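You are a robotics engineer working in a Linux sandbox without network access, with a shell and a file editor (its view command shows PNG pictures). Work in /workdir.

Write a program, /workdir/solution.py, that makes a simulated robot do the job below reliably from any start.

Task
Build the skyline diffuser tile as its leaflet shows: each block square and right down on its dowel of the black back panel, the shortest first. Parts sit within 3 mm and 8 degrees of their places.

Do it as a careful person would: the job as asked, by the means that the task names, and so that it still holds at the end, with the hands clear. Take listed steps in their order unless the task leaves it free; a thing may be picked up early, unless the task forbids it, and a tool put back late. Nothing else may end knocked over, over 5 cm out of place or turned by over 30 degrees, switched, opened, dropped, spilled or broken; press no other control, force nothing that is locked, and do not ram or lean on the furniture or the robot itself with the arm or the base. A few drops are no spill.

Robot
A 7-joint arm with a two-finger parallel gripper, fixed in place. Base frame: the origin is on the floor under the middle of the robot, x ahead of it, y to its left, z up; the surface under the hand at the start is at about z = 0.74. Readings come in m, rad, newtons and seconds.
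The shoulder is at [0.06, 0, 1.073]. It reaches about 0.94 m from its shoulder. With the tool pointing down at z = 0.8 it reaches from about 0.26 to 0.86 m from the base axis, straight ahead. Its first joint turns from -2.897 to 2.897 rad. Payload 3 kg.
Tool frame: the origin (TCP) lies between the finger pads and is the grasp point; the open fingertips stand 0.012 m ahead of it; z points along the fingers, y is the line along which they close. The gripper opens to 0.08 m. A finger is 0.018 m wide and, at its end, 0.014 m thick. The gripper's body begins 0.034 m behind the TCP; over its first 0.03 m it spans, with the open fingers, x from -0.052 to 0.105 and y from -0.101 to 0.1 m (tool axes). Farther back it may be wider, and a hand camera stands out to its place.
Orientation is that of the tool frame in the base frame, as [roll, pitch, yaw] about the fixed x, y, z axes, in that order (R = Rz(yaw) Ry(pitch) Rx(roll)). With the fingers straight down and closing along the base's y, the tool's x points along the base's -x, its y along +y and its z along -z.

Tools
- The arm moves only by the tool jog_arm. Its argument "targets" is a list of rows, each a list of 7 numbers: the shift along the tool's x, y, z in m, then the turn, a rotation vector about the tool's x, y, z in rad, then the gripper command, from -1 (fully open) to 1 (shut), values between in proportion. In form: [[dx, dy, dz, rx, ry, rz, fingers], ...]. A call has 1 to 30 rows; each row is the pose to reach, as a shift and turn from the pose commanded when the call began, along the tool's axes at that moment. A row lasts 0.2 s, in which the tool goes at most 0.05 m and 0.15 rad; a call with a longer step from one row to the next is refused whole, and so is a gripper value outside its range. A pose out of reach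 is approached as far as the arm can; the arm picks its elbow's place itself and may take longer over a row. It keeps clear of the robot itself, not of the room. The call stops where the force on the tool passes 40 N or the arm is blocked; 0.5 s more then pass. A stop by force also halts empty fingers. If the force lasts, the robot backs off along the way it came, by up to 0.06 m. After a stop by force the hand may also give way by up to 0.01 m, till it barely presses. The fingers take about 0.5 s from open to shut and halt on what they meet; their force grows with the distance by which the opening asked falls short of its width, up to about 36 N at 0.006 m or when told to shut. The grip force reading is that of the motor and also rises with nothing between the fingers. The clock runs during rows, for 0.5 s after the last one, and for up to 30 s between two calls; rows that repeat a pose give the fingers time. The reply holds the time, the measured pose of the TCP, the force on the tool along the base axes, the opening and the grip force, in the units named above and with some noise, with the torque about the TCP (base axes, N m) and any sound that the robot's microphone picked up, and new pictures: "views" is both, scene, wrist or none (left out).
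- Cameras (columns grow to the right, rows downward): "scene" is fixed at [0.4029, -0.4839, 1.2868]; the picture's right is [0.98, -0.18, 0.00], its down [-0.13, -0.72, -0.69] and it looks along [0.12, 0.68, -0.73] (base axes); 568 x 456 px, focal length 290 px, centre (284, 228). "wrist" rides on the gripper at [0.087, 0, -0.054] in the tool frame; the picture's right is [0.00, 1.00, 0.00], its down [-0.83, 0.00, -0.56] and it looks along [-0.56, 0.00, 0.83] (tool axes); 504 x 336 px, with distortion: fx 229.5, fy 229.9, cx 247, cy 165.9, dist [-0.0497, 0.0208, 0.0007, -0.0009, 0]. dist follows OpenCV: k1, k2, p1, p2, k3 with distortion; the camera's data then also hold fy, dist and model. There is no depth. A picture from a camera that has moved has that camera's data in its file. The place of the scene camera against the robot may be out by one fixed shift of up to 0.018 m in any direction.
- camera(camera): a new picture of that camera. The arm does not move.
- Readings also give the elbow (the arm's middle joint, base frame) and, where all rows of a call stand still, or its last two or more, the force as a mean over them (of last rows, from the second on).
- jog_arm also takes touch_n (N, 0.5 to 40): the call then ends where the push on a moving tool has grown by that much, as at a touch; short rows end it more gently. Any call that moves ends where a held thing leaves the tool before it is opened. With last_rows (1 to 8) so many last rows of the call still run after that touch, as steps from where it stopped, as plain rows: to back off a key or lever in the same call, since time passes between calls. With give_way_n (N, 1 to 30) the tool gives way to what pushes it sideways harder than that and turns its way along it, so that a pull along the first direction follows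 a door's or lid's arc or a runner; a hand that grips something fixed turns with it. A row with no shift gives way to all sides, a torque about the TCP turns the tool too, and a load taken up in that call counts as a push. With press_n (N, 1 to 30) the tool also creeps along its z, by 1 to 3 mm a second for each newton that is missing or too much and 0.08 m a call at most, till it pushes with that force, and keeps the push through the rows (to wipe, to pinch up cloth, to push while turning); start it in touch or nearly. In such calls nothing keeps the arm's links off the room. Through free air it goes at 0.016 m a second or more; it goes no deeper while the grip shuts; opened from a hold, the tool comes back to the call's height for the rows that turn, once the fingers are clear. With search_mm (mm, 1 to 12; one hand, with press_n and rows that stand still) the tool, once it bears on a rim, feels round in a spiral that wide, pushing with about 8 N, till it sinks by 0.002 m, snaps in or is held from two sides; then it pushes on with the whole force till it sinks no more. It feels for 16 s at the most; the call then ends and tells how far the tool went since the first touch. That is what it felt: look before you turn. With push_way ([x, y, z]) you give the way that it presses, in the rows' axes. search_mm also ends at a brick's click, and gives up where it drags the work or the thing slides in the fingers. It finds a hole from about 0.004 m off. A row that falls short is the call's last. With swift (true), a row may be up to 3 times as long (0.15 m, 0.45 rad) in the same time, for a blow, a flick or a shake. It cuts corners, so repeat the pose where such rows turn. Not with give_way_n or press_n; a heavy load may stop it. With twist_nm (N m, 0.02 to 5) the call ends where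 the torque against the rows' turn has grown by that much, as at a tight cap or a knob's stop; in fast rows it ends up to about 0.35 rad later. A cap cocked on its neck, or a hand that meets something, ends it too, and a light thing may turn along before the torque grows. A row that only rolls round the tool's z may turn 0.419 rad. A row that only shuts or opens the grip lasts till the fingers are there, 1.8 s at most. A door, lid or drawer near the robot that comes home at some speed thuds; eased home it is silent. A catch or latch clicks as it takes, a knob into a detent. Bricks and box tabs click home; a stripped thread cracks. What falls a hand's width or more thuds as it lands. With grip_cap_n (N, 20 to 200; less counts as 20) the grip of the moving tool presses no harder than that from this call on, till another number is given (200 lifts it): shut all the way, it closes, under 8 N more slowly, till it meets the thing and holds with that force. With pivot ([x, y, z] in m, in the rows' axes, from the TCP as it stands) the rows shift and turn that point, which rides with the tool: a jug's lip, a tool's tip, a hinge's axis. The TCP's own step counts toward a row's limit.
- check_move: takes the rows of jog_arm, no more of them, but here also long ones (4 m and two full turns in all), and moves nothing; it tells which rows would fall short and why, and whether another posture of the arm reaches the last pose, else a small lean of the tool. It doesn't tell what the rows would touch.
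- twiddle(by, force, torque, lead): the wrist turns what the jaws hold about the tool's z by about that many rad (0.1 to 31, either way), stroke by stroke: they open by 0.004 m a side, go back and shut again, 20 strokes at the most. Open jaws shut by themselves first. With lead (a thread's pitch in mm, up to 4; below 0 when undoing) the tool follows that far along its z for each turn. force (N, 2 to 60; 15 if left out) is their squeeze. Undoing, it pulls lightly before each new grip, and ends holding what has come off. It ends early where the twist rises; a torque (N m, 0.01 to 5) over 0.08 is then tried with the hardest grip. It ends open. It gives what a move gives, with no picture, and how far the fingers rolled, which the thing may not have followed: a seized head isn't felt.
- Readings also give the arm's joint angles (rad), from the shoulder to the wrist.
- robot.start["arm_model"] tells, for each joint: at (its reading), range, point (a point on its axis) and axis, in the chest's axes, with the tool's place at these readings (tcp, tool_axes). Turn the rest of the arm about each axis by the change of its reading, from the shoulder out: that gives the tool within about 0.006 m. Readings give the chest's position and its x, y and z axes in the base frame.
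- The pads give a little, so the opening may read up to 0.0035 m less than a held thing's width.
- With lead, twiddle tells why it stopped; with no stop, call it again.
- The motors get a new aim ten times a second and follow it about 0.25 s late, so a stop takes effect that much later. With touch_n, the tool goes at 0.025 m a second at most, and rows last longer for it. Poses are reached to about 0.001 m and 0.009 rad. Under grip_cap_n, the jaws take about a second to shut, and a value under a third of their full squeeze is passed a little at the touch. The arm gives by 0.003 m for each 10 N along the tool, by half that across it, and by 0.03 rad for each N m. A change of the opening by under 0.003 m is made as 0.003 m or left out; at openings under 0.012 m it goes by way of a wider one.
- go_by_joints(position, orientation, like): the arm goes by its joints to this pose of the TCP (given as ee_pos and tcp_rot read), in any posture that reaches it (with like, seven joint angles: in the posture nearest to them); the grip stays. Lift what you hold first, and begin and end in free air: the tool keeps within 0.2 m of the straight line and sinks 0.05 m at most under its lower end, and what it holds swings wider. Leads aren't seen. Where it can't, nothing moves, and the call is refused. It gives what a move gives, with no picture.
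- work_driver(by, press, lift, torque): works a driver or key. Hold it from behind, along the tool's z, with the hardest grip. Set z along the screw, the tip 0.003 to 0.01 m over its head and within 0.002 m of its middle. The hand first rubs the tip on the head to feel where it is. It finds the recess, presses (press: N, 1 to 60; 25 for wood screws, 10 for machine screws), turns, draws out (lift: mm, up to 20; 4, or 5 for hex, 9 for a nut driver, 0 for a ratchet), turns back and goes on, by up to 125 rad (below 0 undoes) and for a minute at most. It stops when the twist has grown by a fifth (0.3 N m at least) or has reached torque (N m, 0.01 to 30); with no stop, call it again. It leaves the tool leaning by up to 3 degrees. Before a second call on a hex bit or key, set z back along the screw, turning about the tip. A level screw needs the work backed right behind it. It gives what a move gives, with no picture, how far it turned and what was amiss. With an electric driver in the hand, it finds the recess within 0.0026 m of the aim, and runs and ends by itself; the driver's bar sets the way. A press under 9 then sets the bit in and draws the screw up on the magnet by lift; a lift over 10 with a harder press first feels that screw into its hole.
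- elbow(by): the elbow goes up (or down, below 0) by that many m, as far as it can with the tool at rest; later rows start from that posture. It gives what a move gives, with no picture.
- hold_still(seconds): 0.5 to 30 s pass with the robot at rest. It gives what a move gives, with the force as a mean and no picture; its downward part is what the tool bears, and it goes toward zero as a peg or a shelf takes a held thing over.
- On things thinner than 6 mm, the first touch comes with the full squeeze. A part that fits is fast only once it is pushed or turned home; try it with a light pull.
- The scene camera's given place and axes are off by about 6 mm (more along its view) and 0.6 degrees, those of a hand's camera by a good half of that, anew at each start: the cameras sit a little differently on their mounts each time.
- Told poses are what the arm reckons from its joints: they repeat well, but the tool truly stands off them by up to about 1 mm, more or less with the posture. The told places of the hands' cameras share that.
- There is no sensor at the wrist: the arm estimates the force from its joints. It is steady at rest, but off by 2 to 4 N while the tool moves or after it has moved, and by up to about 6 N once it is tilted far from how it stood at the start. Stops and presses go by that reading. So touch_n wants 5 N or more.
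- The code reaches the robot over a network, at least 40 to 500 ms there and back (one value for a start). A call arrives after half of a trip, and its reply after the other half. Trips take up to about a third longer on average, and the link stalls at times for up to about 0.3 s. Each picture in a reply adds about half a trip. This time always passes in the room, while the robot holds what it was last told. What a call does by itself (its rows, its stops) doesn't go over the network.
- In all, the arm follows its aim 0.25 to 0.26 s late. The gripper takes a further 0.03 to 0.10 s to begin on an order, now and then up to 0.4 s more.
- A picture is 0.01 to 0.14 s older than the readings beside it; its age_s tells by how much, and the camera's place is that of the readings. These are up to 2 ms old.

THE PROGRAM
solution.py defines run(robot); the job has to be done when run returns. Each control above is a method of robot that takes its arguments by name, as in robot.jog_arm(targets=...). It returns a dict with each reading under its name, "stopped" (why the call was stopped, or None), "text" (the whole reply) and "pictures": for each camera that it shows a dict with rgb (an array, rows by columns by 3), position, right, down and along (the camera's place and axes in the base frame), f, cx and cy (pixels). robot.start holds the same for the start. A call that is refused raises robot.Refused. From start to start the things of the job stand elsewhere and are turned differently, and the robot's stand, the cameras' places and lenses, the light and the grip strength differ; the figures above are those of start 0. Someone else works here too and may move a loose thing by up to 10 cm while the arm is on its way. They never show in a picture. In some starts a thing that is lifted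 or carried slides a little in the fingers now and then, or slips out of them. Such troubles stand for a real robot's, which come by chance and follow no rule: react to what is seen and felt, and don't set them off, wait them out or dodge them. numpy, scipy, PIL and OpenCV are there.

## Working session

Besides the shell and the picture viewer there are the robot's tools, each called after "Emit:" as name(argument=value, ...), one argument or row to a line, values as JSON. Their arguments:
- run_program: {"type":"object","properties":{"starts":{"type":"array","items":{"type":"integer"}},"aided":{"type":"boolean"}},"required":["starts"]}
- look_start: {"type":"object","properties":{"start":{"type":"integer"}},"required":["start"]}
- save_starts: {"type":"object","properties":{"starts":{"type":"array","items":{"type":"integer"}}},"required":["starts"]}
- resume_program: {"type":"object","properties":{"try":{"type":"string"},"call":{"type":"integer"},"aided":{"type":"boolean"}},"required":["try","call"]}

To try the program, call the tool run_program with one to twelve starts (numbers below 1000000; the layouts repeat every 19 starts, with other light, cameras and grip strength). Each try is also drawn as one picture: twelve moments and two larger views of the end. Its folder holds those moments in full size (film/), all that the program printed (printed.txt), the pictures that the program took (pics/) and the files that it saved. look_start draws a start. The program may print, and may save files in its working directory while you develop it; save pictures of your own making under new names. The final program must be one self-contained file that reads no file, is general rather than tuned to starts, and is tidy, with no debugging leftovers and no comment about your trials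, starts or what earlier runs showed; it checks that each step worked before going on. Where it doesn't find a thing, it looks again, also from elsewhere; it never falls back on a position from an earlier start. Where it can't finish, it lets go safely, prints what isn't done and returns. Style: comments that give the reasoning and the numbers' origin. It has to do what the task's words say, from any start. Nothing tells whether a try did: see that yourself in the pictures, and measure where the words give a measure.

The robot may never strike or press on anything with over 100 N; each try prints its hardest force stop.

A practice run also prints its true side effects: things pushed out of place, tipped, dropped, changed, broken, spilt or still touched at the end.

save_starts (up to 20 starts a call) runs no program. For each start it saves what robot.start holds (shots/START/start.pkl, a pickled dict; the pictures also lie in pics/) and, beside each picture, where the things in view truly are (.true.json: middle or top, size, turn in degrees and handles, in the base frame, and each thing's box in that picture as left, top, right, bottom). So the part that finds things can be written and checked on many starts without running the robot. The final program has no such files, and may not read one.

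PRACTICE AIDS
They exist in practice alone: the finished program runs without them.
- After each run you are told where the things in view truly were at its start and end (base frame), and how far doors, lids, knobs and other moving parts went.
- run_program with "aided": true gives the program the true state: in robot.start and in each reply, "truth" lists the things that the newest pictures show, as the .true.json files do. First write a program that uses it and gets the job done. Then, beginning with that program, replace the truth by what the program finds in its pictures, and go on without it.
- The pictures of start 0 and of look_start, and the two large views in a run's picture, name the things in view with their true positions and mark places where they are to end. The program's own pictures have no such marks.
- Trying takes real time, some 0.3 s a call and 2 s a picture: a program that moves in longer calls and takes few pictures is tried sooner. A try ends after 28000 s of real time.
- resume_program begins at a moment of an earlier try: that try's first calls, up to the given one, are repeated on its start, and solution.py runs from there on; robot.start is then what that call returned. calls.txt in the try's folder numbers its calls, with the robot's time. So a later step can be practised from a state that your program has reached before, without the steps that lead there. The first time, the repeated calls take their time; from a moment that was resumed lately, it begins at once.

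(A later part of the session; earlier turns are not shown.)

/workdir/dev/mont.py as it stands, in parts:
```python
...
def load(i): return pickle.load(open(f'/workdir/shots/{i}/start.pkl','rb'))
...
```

View /tmp/a.png

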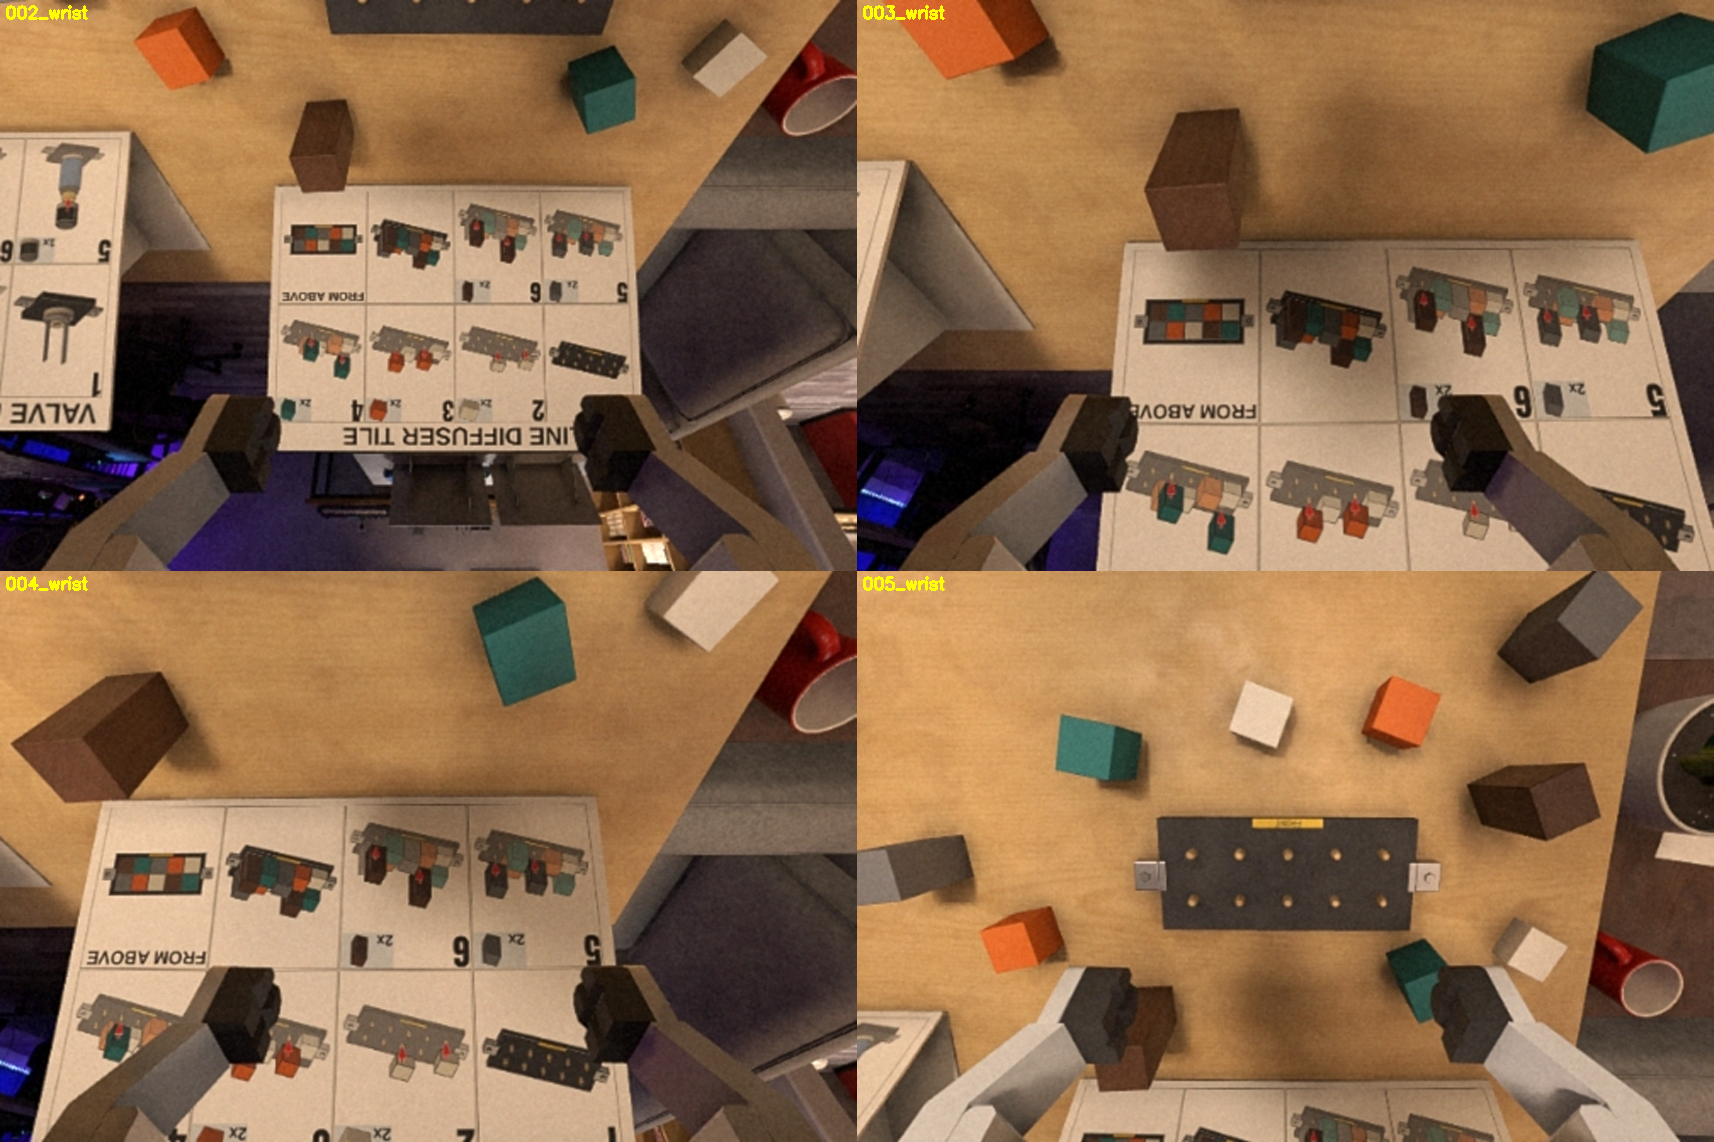

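View /tmp/b.png

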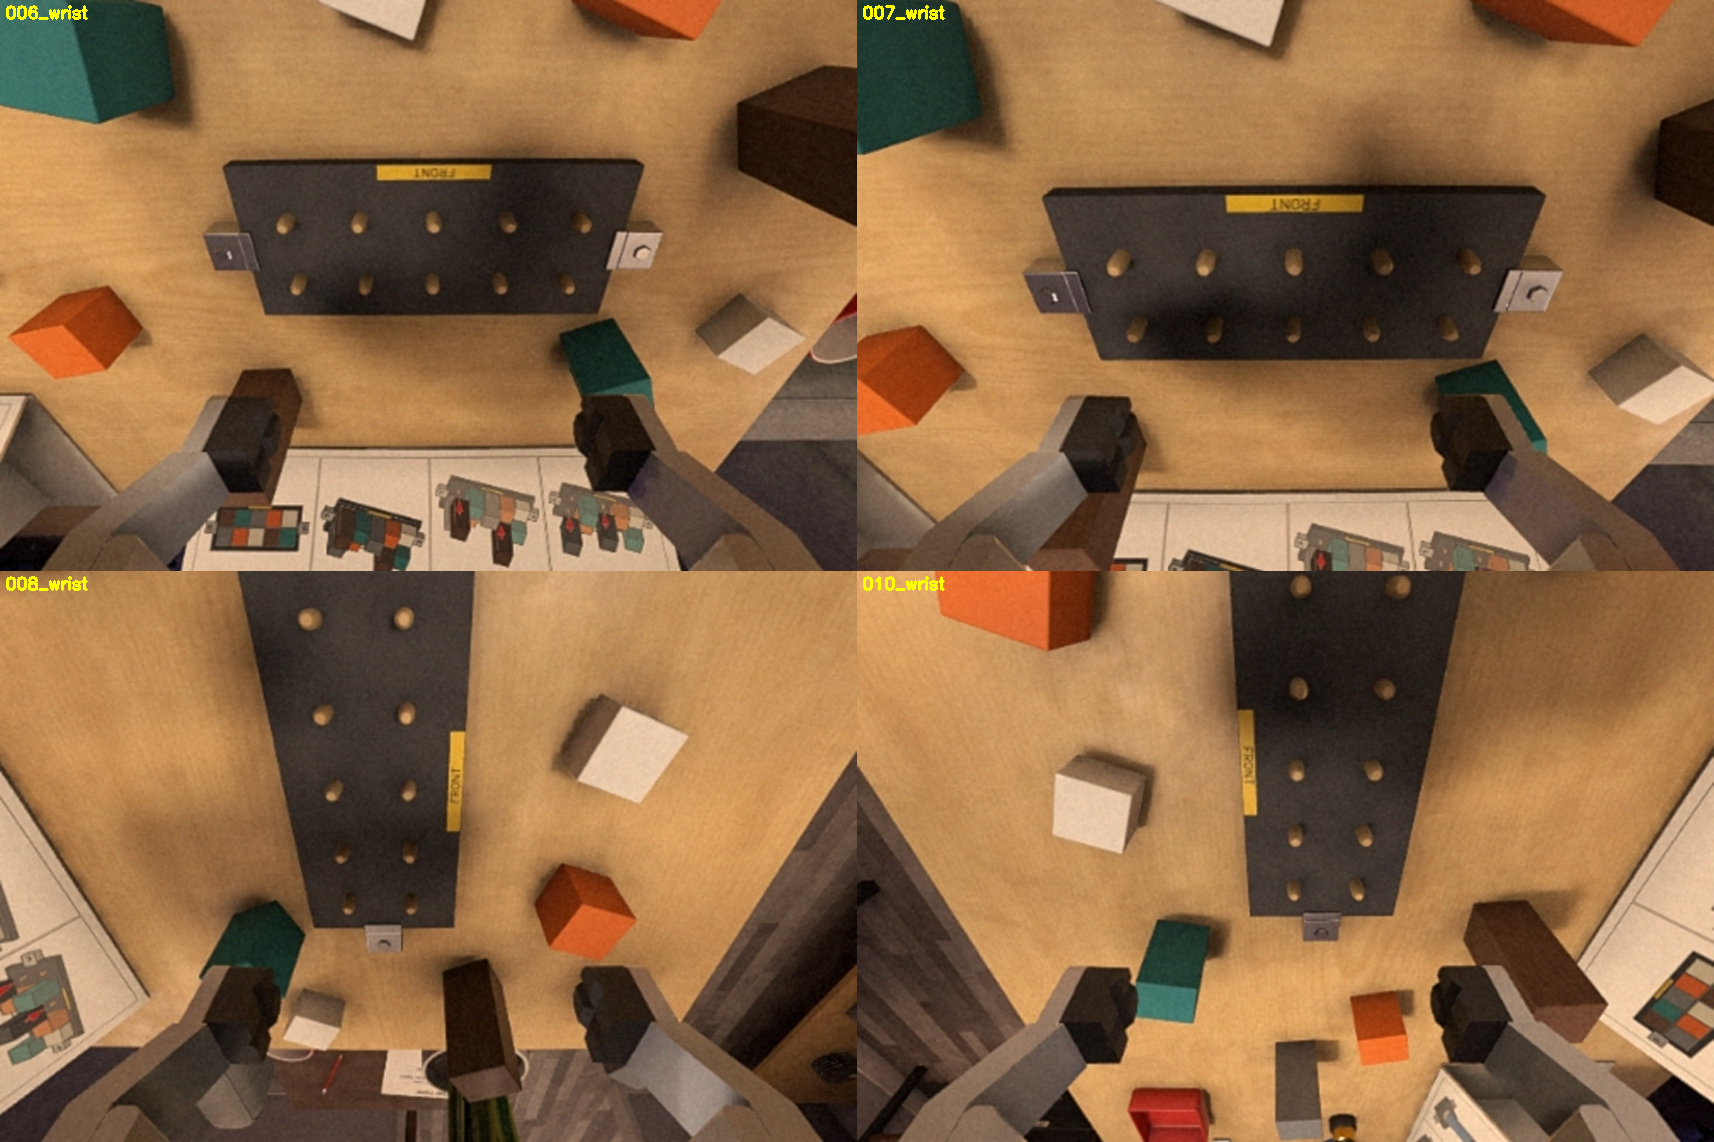

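View /tmp/c.png

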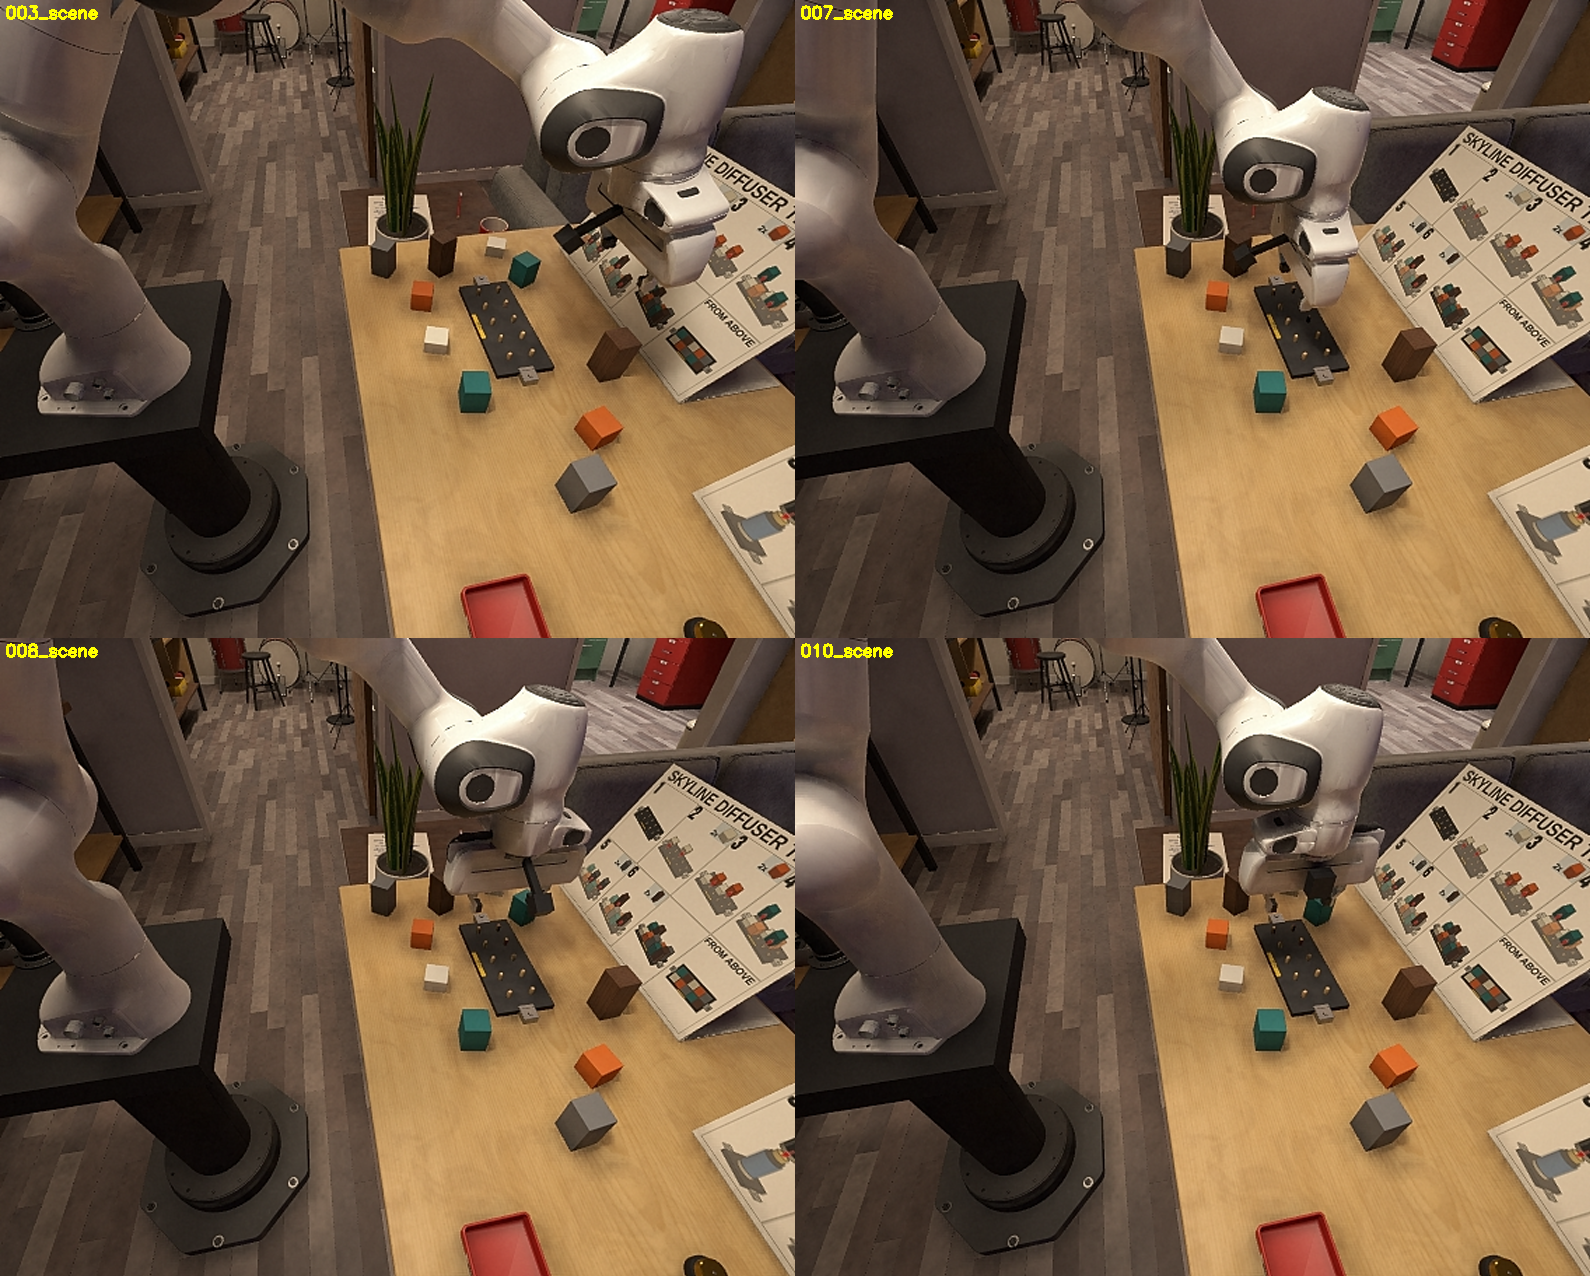

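```bash
cd /workdir; cat > dev/plans.py <<'E'
import cv2,pickle,numpy as np
loc={0:(202,283),1:(286,280),2:(268,283),3:(303,243),4:(206,245),5:(225,263),6:(450,238),7:(264,290),8:(256,232),10:(38,262),11:(301,271),12:(245,261),14:(394,225),15:(360,175),16:(230,222),17:(65,255)}
ims=[]
for i,(u,v) in loc.items():
    im=pickle.load(open(f'shots/{i}/start.pkl','rb'))['pictures']['wrist']['rgb'][...,::-1]
    im=cv2.copyMakeBorder(im,50,50,50,50,0)
    c=im[v+50-28:v+50+28,u+50-36:u+50+36]
    c=cv2.resize(c[::-1,::-1],None,fx=5,fy=5,interpolation=cv2.INTER_CUBIC)
    cv2.putText(c,str(i),(5,25),0,0.9,(0,0,255),2); ims.append(c)
cv2.imwrite('/tmp/a.png',np.vstack([np.hstack(ims[k:k+4]) for k in range(0,16,4)]))
im=cv2.imread('runs/002_start0/pics/003_wrist.png')[::-1,::-1]
cv2.imwrite('/tmp/b.png',cv2.resize(im[:210,:380],None,fx=4,fy=4,interpolation=cv2.INTER_CUBIC))
E
python3 dev/plans.py
```

```text
(no output)
```

View /tmp/a.png

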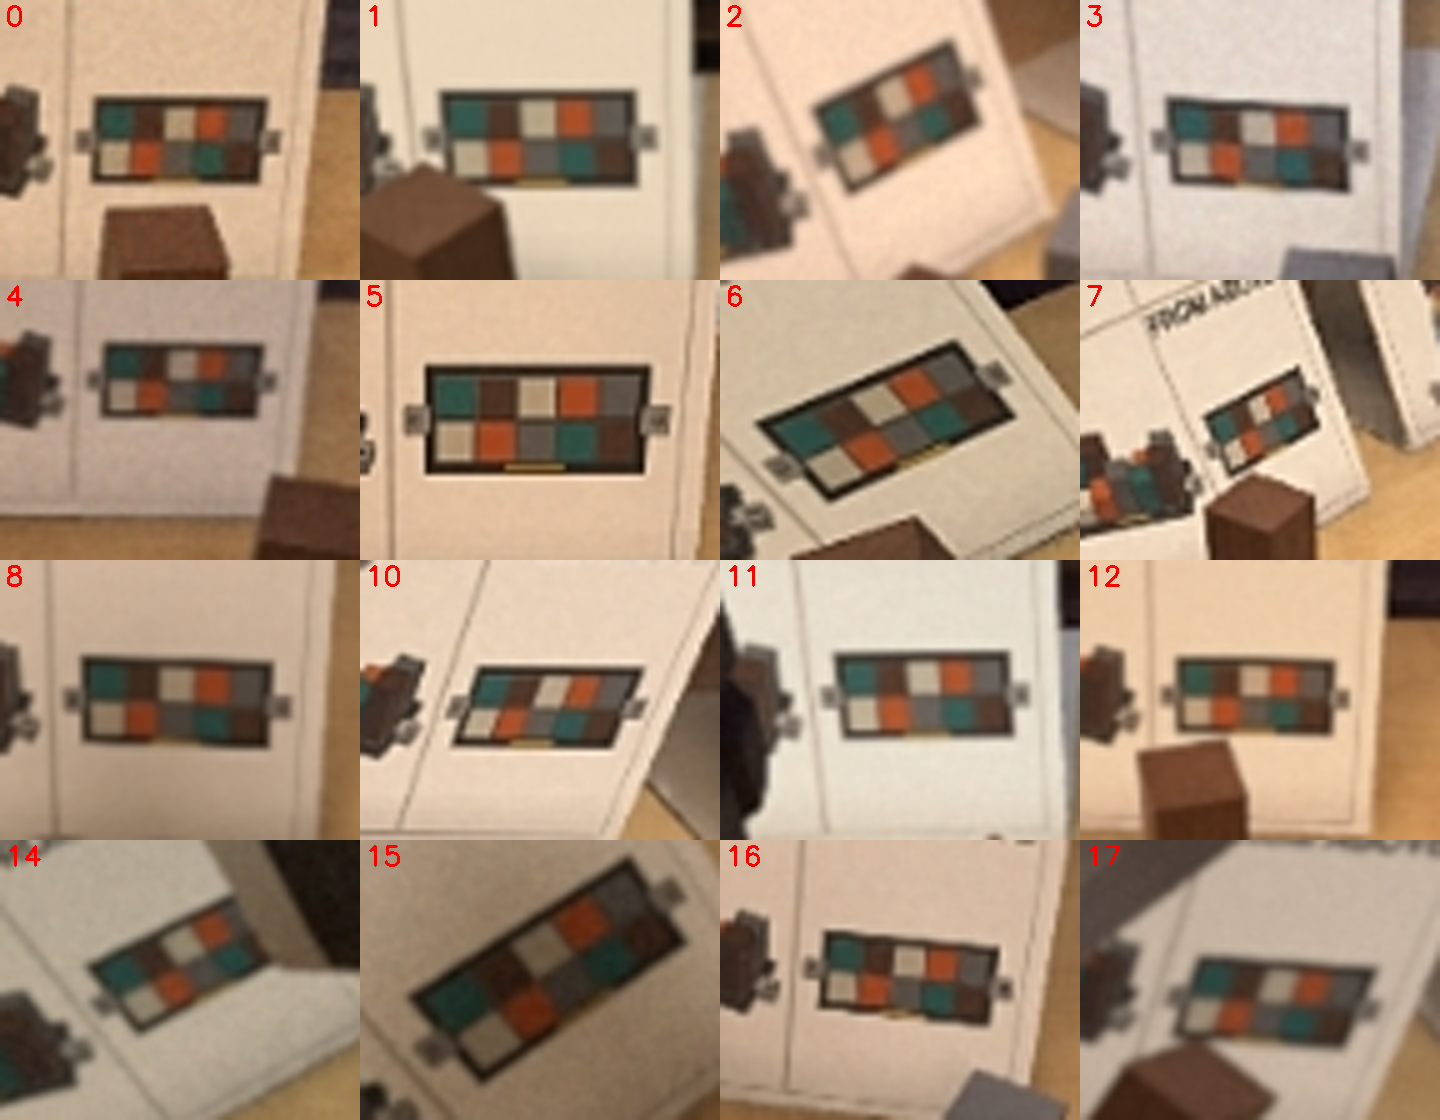

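View /tmp/b.png

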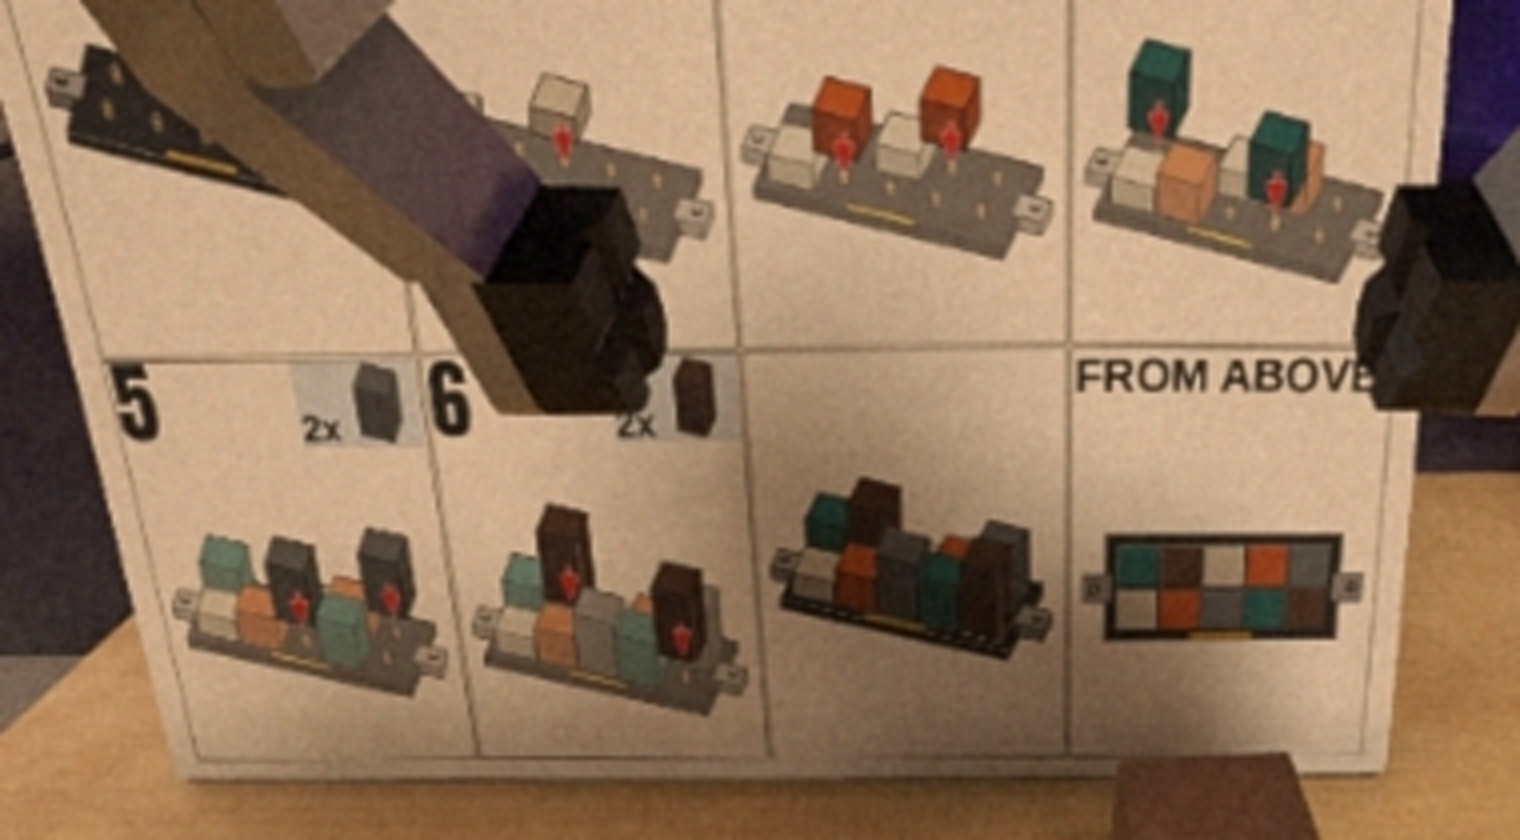

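```bash
cd /workdir; cat > dev/t1.py <<'E'
import cv2,pickle,numpy as np
L=pickle.load(open('runs/002_start0/log.pkl','rb'))
def proj(p,P):
    R=np.array([p['right'],p['down'],p['along']]); c=(P-p['position'])@R.T
    x=c[...,0]/c[...,2];y=c[...,1]/c[...,2]
    k1,k2,p1,p2,k3=p.get('dist',np.zeros(5)); r2=x*x+y*y; g=1+k1*r2+k2*r2*r2+k3*r2**3
    xd=x*g+2*p1*x*y+p2*(r2+2*x*x); yd=y*g+p1*(r2+2*y*y)+2*p2*x*y
    return np.stack([p['f']*xd+p['cx'],p.get('fy',p['f'])*yd+p['cy']],-1)
ims=[]
for k in [4,6,7,9]:
    p=L[k]['pictures']['wrist']
    ys=np.arange(0.13,-0.17,-0.00035); xs=np.arange(0.76,0.60,-0.00035)
    X,Y=np.meshgrid(xs,ys,indexing='ij')
    uv=proj(p,np.stack([X,Y,0*X+0.75],-1)).astype(np.float32)
    im=cv2.remap(p['rgb'][...,::-1],uv[...,0],uv[...,1],cv2.INTER_CUBIC)
    im=(255*(im/255.)**0.7).astype(np.uint8)
    for x in np.arange(0.62,0.76,0.02): 
        r=int((0.76-x)/0.00035); cv2.line(im,(0,r),(15,r),(0,0,255)); cv2.putText(im,'%.2f'%x,(16,r+4),0,0.4,(0,0,255))
    for y in np.arange(-0.16,0.13,0.02):
        c=int((0.13-y)/0.00035); cv2.line(im,(c,0),(c,15),(0,0,255)); cv2.putText(im,'%.2f'%y,(c-15,28),0,0.4,(0,0,255))
    ims.append(im)
cv2.imwrite('/tmp/a.png',np.vstack([np.hstack(ims[:2]),np.hstack(ims[2:])]))
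E
python3 dev/t1.py
```

```text
(no output)
```

View /tmp/a.png

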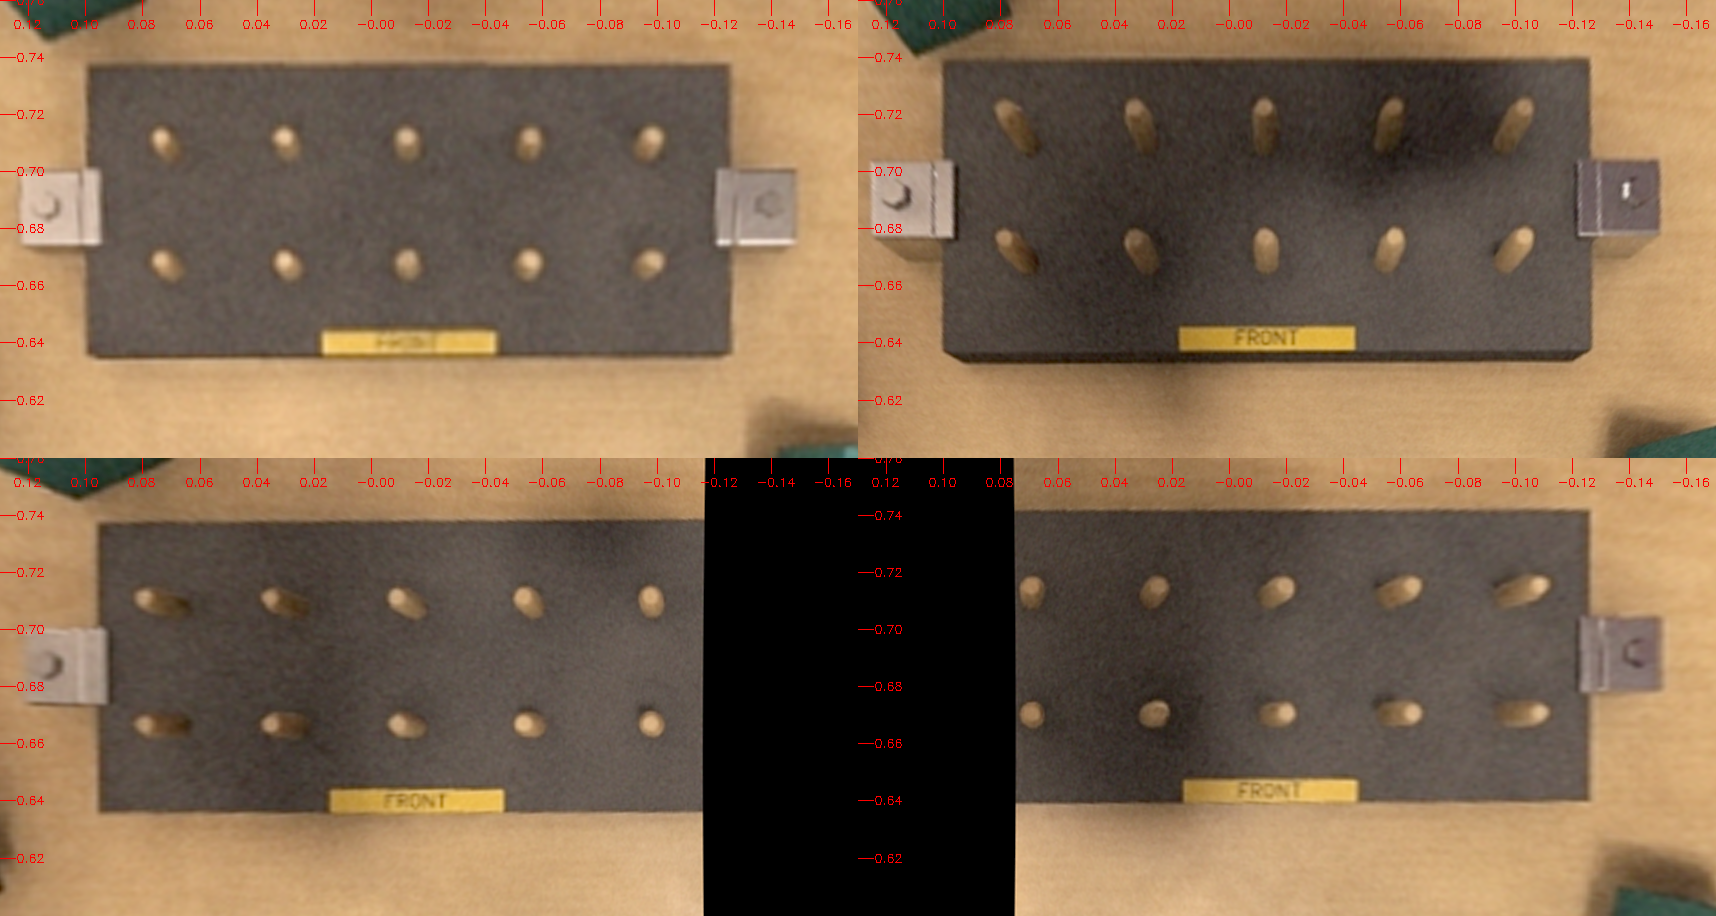

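```bash
cd /workdir; cat > dev/geo.py <<'E'
import cv2,pickle,numpy as np
from scipy.spatial.transform import Rotation as Rot
from scipy.optimize import least_squares
from scipy.ndimage import gaussian_filter1d
def rz(a): c,s=np.cos(a),np.sin(a); return np.array([[c,-s,0],[s,c,0],[0,0,1.]])
class View:
    def __init__(s,p):
        s.rgb=p['rgb'].astype(np.float32); s.p=p
        s.R0=Rot.from_matrix(np.array([p['right'],p['down'],p['along']]).T).as_matrix(); s.t0=np.array(p['position'])
        s.set(np.zeros(6))
    def set(s,fix):
        s.t=s.t0+s.R0@fix[:3]; s.R=s.R0@Rot.from_rotvec(fix[3:]).as_matrix()
    def proj(s,P):
        p=s.p; c=(P-s.t)@s.R
        x=c[...,0]/c[...,2];y=c[...,1]/c[...,2]
        k1,k2,p1,p2,k3=p.get('dist',np.zeros(5)); r2=x*x+y*y; g=1+k1*r2+k2*r2*r2+k3*r2**3
        xd=x*g+2*p1*x*y+p2*(r2+2*x*x); yd=y*g+p1*(r2+2*y*y)+2*p2*x*y
        return np.stack([p['f']*xd+p['cx'],p.get('fy',p['f'])*yd+p['cy']],-1)
    def edges(s,P,T,O,reach,w):
        uv=s.proj(P); t=s.proj(P+1e-4*T)-uv; t/=np.linalg.norm(t,axis=1)[:,None]
        n=np.c_[t[:,1],-t[:,0]]; n*=np.sign(np.sum(n*(s.proj(P+1e-4*O)-uv),1))[:,None]
        d=np.arange(-reach-2,reach+2.01,0.25)
        prof=0
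        for k in(-1,0,1):
            q=(uv[:,None]+d[None,:,None]*n[:,None]+k*t[:,None]).astype(np.float32)
            prof=prof+cv2.remap(s.rgb,q[...,0],q[...,1],cv2.INTER_CUBIC)/3
        g=gaussian_filter1d(np.sum(prof*w[:,None],2),2.5,axis=1,order=1)*4
        i=8+np.argmax(g[:,8:-8],1); r=np.arange(len(P))
        a,b,c=g[r,i-1],g[r,i],g[r,i+1]
        off=d[i]+0.25*np.clip(0.5*(a-c)/(a-2*b+c-1e-9),-1,1)
        H,W=s.rgb.shape[:2]
        ok=(b>=a)&(b>=c)&(uv[:,0]>6)&(uv[:,0]<W-6)&(uv[:,1]>6)&(uv[:,1]<H-6)&(((P-s.t)@s.R)[:,2]>0.02)
        return uv+off[:,None]*n,n,b*ok
E
cat > dev/t2.py <<'E'
from geo import *
import sys
L=pickle.load(open('/workdir/runs/002_start0/log.pkl','rb'))
V=[View(L[k]['pictures']['wrist']) for k in [0,4,5,6,7,9]]
names='A B T labw labx0 labx1 px py rad ox oy bias dbias h'.split()
d0=np.array([0.0495,0.111,0.011,0.03,-0.049,-0.041,0.041,0.041,0.004,0,0,0,0,0.014])
def model(d,cam):
    A,B,T,lw,l0,l1,px,py,rad,ox,oy,_,_,h=d
    P=[];Tn=[];O=[];K=[]
    def add(p,t,o,k): P.append(p);Tn.append(t);O.append(o);K.append(k)
    for s in(-1,1):
        z=-T if s*cam[0]>A else 0
        for f in np.linspace(-.95,.95,40):
            if s<0 and abs(f)<0.33 and z==0: continue
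            add([s*A,f*B,z],[0,1,0],[s,0,0],0 if z==0 else 3)
        z=-T if s*cam[1]>B else 0
        for f in np.r_[np.linspace(-.92,-.5,7),np.linspace(.5,.92,7)]: add([f*A,s*B,z],[1,0,0],[0,s,0],0 if z==0 else 3)
        for f in (.4,.6): add([l0+f*(l1-l0),s*lw,0.0003],[1,0,0],[0,-s,0],1)
    for f in np.linspace(-.9,.9,12): add([l1,f*lw,0.0003],[0,1,0],[-1,0,0],1)
    for i in(-.5,.5):
        for j in range(-2,3):
            c=np.array([i*px+ox,j*py+oy,0]); u=c-cam; u[2]=0; dist=np.linalg.norm(u); u/=dist; n=np.array([-u[1],u[0],0])
            for s in(-1,1):
                for z in(0.003,0.008): add(c+s*rad*n+[0,0,z],u,-s*n,2)
            add(c-rad*u,n,u,4)
    return np.array(P),np.array(Tn,float),np.array(O,float),np.array(K)
x=np.r_[np.zeros(6),0.688,-0.013,0.751,0,d0]
for it,reach in enumerate([6,4,2,1.5,1.5]):
    obs=[]
    for v in V:
        v.set(x[:6]); R=rz(x[9]); cam=R.T@(v.t-x[6:9])
        P,T,O,K=model(x[10:],cam)
        w=np.where(((K==2)|(K==4))[:,None],[1,0,-1],[1/3,1/3,1/3])
        m,n,st=v.edges(P@R.T+x[6:9],T@R.T,O@R.T,reach,w)
        ok=st>np.where((K==2)|(K==4),4,12)
        obs.append((cam,m,n,ok,K))
    def res(x,split=False):
        out=[]
        for v,(cam,m,n,ok,K) in zip(V,obs):
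            v.set(x[:6]); R=rz(x[9]); P=model(x[10:],cam)[0]
            r=np.sum((m-v.proj(P@R.T+x[6:9]))*n,1)-np.where((K==2)|(K==4),x[22],x[21])
            out.append((r*np.where((K==2)|(K==4),.5,1))[ok] if not split else [(np.mean(r[ok&(K==k)]).round(2),np.std(r[ok&(K==k)]).round(2)) for k in range(5) if (ok&(K==k)).any()])
        if split: return out
        return np.r_[np.concatenate(out),x[:3]/0.02,x[3:6]/0.03,(x[10:]-d0)/np.r_[[0.01 if it>1 else 1e-4]*11,2,2,0.01],(x[8]-x[12]-0.74)/0.003]
    x=least_squares(res,x,loss='cauchy',f_scale=0.3 if reach<3 else 1,x_scale=np.r_[[1e-3]*21,.2,.2,1e-3]).x
    print((x[:3]*1e3).round(2),np.degrees(x[3:6]).round(2),x[6:10].round(4),{n:round(float(v)*(1e3 if 'bias' not in n else 1),2) for n,v in zip(names,x[10:])})
for r in res(x,True): print([(float(a),float(b)) for a,b in r])
ims=[]
for v in V[2:]:
    R=rz(x[9]); im=cv2.resize(v.rgb[...,::-1].astype(np.uint8),None,fx=4,fy=4,interpolation=cv2.INTER_CUBIC)
    for i in(-.5,.5):
        for j in range(-2,3):
            for z,r in((0,.004),(0.014,.0025)):
                a=np.linspace(0,6.28,10); P=np.c_[i*.041+r*np.cos(a),j*.041+r*np.sin(a),z+0*a]
                for u in v.proj(P@R.T+x[6:9]): cv2.circle(im,tuple(((u+.5)*4).astype(int)),1,(0,255,0) if z else (255,0,0),-1)
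    ims.append(im)
cv2.imwrite('/tmp/a.png',np.vstack([ims[1][400:900,400:1700],ims[2][0:600,400:1700]]))
E
cd dev; time python3 t2.py
```

```text
[-1.63  0.65  0.92] [-0.26 -0.06  0.07] [ 0.6886 -0.0149  0.7526  0.0015] {'A': 50.54, 'B': 111.75, 'T': 11.0, 'labw': 30.01, 'labx0': -49.0, 'labx1': -42.41, 'px': 40.99, 'py': 41.0, 'rad': 4.0, 'ox': 0.04, 'oy': 0.03, 'bias': 0.04, 'dbias': 0.41, 'h': 14.0}
[-1.66  0.66  0.79] [-0.29 -0.05  0.07] [ 0.6886 -0.0149  0.7528  0.0014] {'A': 50.48, 'B': 111.65, 'T': 11.0, 'labw': 30.03, 'labx0': -49.0, 'labx1': -42.31, 'px': 40.99, 'py': 41.0, 'rad': 4.01, 'ox': 0.05, 'oy': 0.03, 'bias': 0.11, 'dbias': 0.34, 'h': 14.0}
[-1.67  0.45  0.55] [-0.31 -0.05  0.07] [ 0.6886 -0.0149  0.7525  0.0015] {'A': 50.63, 'B': 111.99, 'T': 11.09, 'labw': 30.18, 'labx0': -49.0, 'labx1': -42.46, 'px': 41.04, 'py': 41.14, 'rad': 4.32, 'ox': 0.24, 'oy': 0.12, 'bias': 0.06, 'dbias': 0.56, 'h': 14.0}
[-1.67  0.45  0.55] [-0.31 -0.05  0.07] [ 0.6886 -0.0149  0.7525  0.0015] {'A': 50.63, 'B': 111.99, 'T': 11.08, 'labw': 30.18, 'labx0': -49.0, 'labx1': -42.46, 'px': 41.05, 'py': 41.14, 'rad': 4.34, 'ox': 0.24, 'oy': 0.11, 'bias': 0.07, 'dbias': 0.56, 'h': 14.0}
[-1.66  0.45  0.55] [-0.31 -0.05  0.07] [ 0.6886 -0.0149  0.7525  0.0015] {'A': 50.63, 'B': 111.99, 'T': 11.08, 'labw': 30.18, 'labx0': -49.0, 'labx1': -42.46, 'px': 41.04, 'py': 41.15, 'rad': 4.35, 'ox': 0.25, 'oy': 0.11, 'bias': 0.07, 'dbias': 0.57, 'h': 14.0}
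[(0.04, 0.11), (-0.17, 0.13), (-0.05, 0.25), (0.09, 0.19), (0.21, 0.36)]
[(0.06, 0.15), (-0.0, 0.08), (-0.01, 0.24), (0.16, 0.25), (0.31, 0.27)]
[(-0.13, 0.13), (0.05, 0.16), (0.02, 0.27), (0.01, 0.09), (0.19, 0.29)]
[(0.09, 0.1), (-0.03, 0.12), (-0.15, 0.28), (-0.03, 0.1), (0.31, 0.39)]
[(-0.18, 0.23), (0.02, 0.13), (0.05, 0.44), (0.23, 0.41)]
[(-0.04, 0.2), (0.09, 0.1), (-0.06, 0.32), (0.31, 0.22)]
real	0m3.401s
user	0m5.845s
sys	0m0.168s
```

View /tmp/a.png

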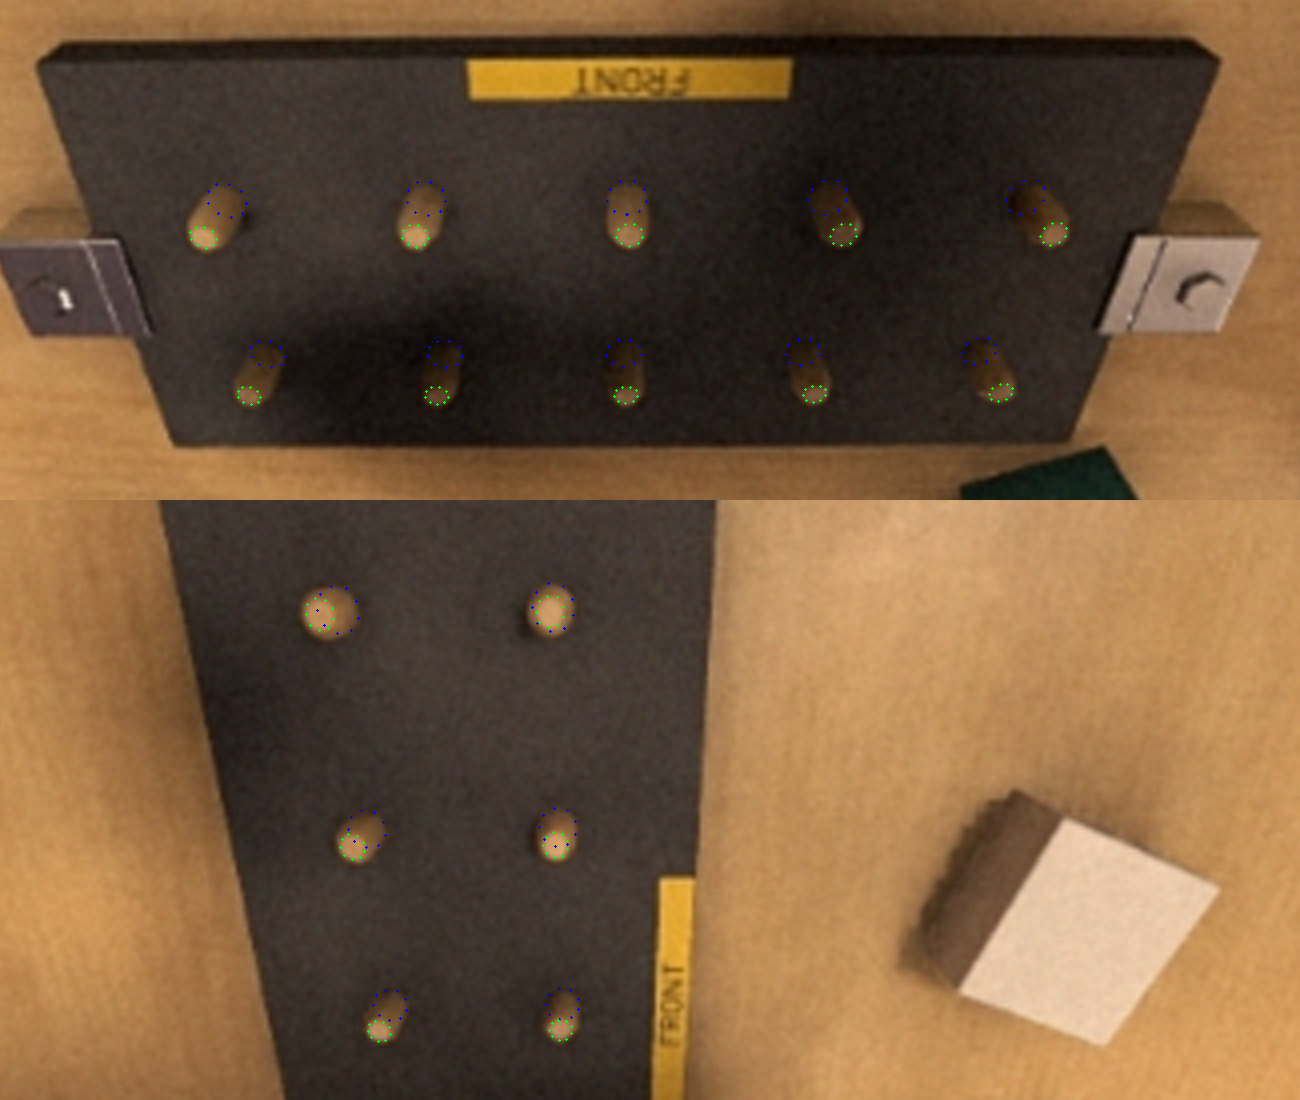

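```bash
cd /workdir; cat > dev/exp_base.py <<'E'
import numpy as np, pickle, time
from scipy.spatial.transform import Rotation as Rot
LOG=[]
def pose(r): return np.array(r['ee_pos']), Rot.from_euler('xyz', r['tcp_rot']).as_matrix()
def down(yaw, tilt=0.0):
    return (Rot.from_euler('z',yaw)*Rot.from_euler('y',np.pi)*Rot.from_euler('y',tilt)).as_matrix()
class A:
    def __init__(s,robot): s.r=robot; s.last=robot.start; s.g=-1
    def jog(s,rows,tag='',**kw):
        s.last=r=s.r.jog_arm(targets=[[float(x) for x in r] for r in rows],**kw)
        print(tag,'t',r['time'],r['ee_pos'],r['tcp_rot'],'F',r.get('mean force',r['ft_force']),'M',r['moment'],'w',r['width'],r['grasp_force'],r['stopped'] or '',{k:v for k,v in r.items() if k not in ('stopped','text','time','ee_pos','tcp_rot','ft_force','mean force','moment','width','grasp_force','joint angles','elbow',"joints allow a turn about the tool's z of",'chest position','chest axes','pictures','truth','wrist','scene')} or '')
        LOG.append(r); return r
    def move(s,p,R,tag='',hold=2,**kw):
        p0,R0=pose(s.last)
        d=R0.T@(np.array(p)-p0); w=Rot.from_matrix(R0.T@R).as_rotvec()
        n=int(max(1,np.ceil(np.linalg.norm(d)/0.04),np.ceil(np.linalg.norm(w)/0.13)))
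        rows=[[*(d*k/n),*(w*k/n),s.g] for k in range(1,n+1)]
        rows+= [rows[-1]]*hold
        return s.jog(rows[:30],tag,**kw)
    def rel(s,d,tag='',hold=2,**kw):
        d=pose(s.last)[1].T@np.array(d)
        return s.jog([[*d,0,0,0,s.g]]*(1+hold),tag,**kw)
    def grip(s,w,**kw):
        s.g=1-2*w/0.08
        return s.jog([[0,0,0,0,0,0,s.g]]*4,'grip',**kw)
E
cat dev/exp_base.py > solution.py; cat >> solution.py <<'E'
def run(robot):
    a=A(robot)
    yaw=np.radians(-20)
    a.move([0.557,-0.037,0.85],down(yaw),'above',views='wrist')
    a.move([0.557,-0.037,0.760],down(yaw),'down',views='wrist')
    a.grip(0,views='wrist')
    a.move([0.557,-0.037,0.87],down(yaw),'lift',views='wrist')
    D=np.array([0.6886-0.0205-0.0001,-0.0149+0.082,0])
    a.move(D+[0,0,0.87],down(0),'over')
    a.move(D+[0,0,0.815],down(0),'hover',views='wrist')
    a.move(D+[0,0,0.790],down(0),'hover2',views='wrist')
    for k in range(14):
        r=a.rel([0,0,-0.002],'step')
        if r['mean force'][2]>25: break
    a.rel([0,0,0],'look',views='wrist')
    for d in ([1,0],[-1,0],[0,1],[0,-1]):
        a.rel([0,0,0.0],'')
    a.rel([0,0,0.005],'up')
    for d in ([1,0,0],[0,1,0]):
        d=np.array(d)*0.0007
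        for s in (1,1,1,-1,-1,-1,-1,-1,-1,1,1,1): a.rel(d*s,'side')
    a.rel([0,0,0.02],'up')
    a.move(D+[0,0,0.790],down(0),'hover2',views='wrist')
    for off in ([0.001,0],[0.002,0],[0.003,0],[-0.002,0],[-0.003,0],[0,0.002],[0,-0.002],[0,0.003],[0,-0.003]):
        a.move(D+[*off,0.790],down(0),'off %s'%off)
        a.rel([0,0,-0.02],'touch',touch_n=10)
        a.rel([0,0,0],'rest')
        a.rel([0,0,0.02],'up')
    a.move(D+[0,0,0.790],down(0),'hover2',views='wrist')
    a.rel([0,0,-0.025],'touch',touch_n=15)
    a.grip(0.055,views='wrist')
    a.rel([0,0,0.04],'up',views='wrist')
    pickle.dump(LOG,open('log.pkl','wb'))
E
```

```text
(no output)
```

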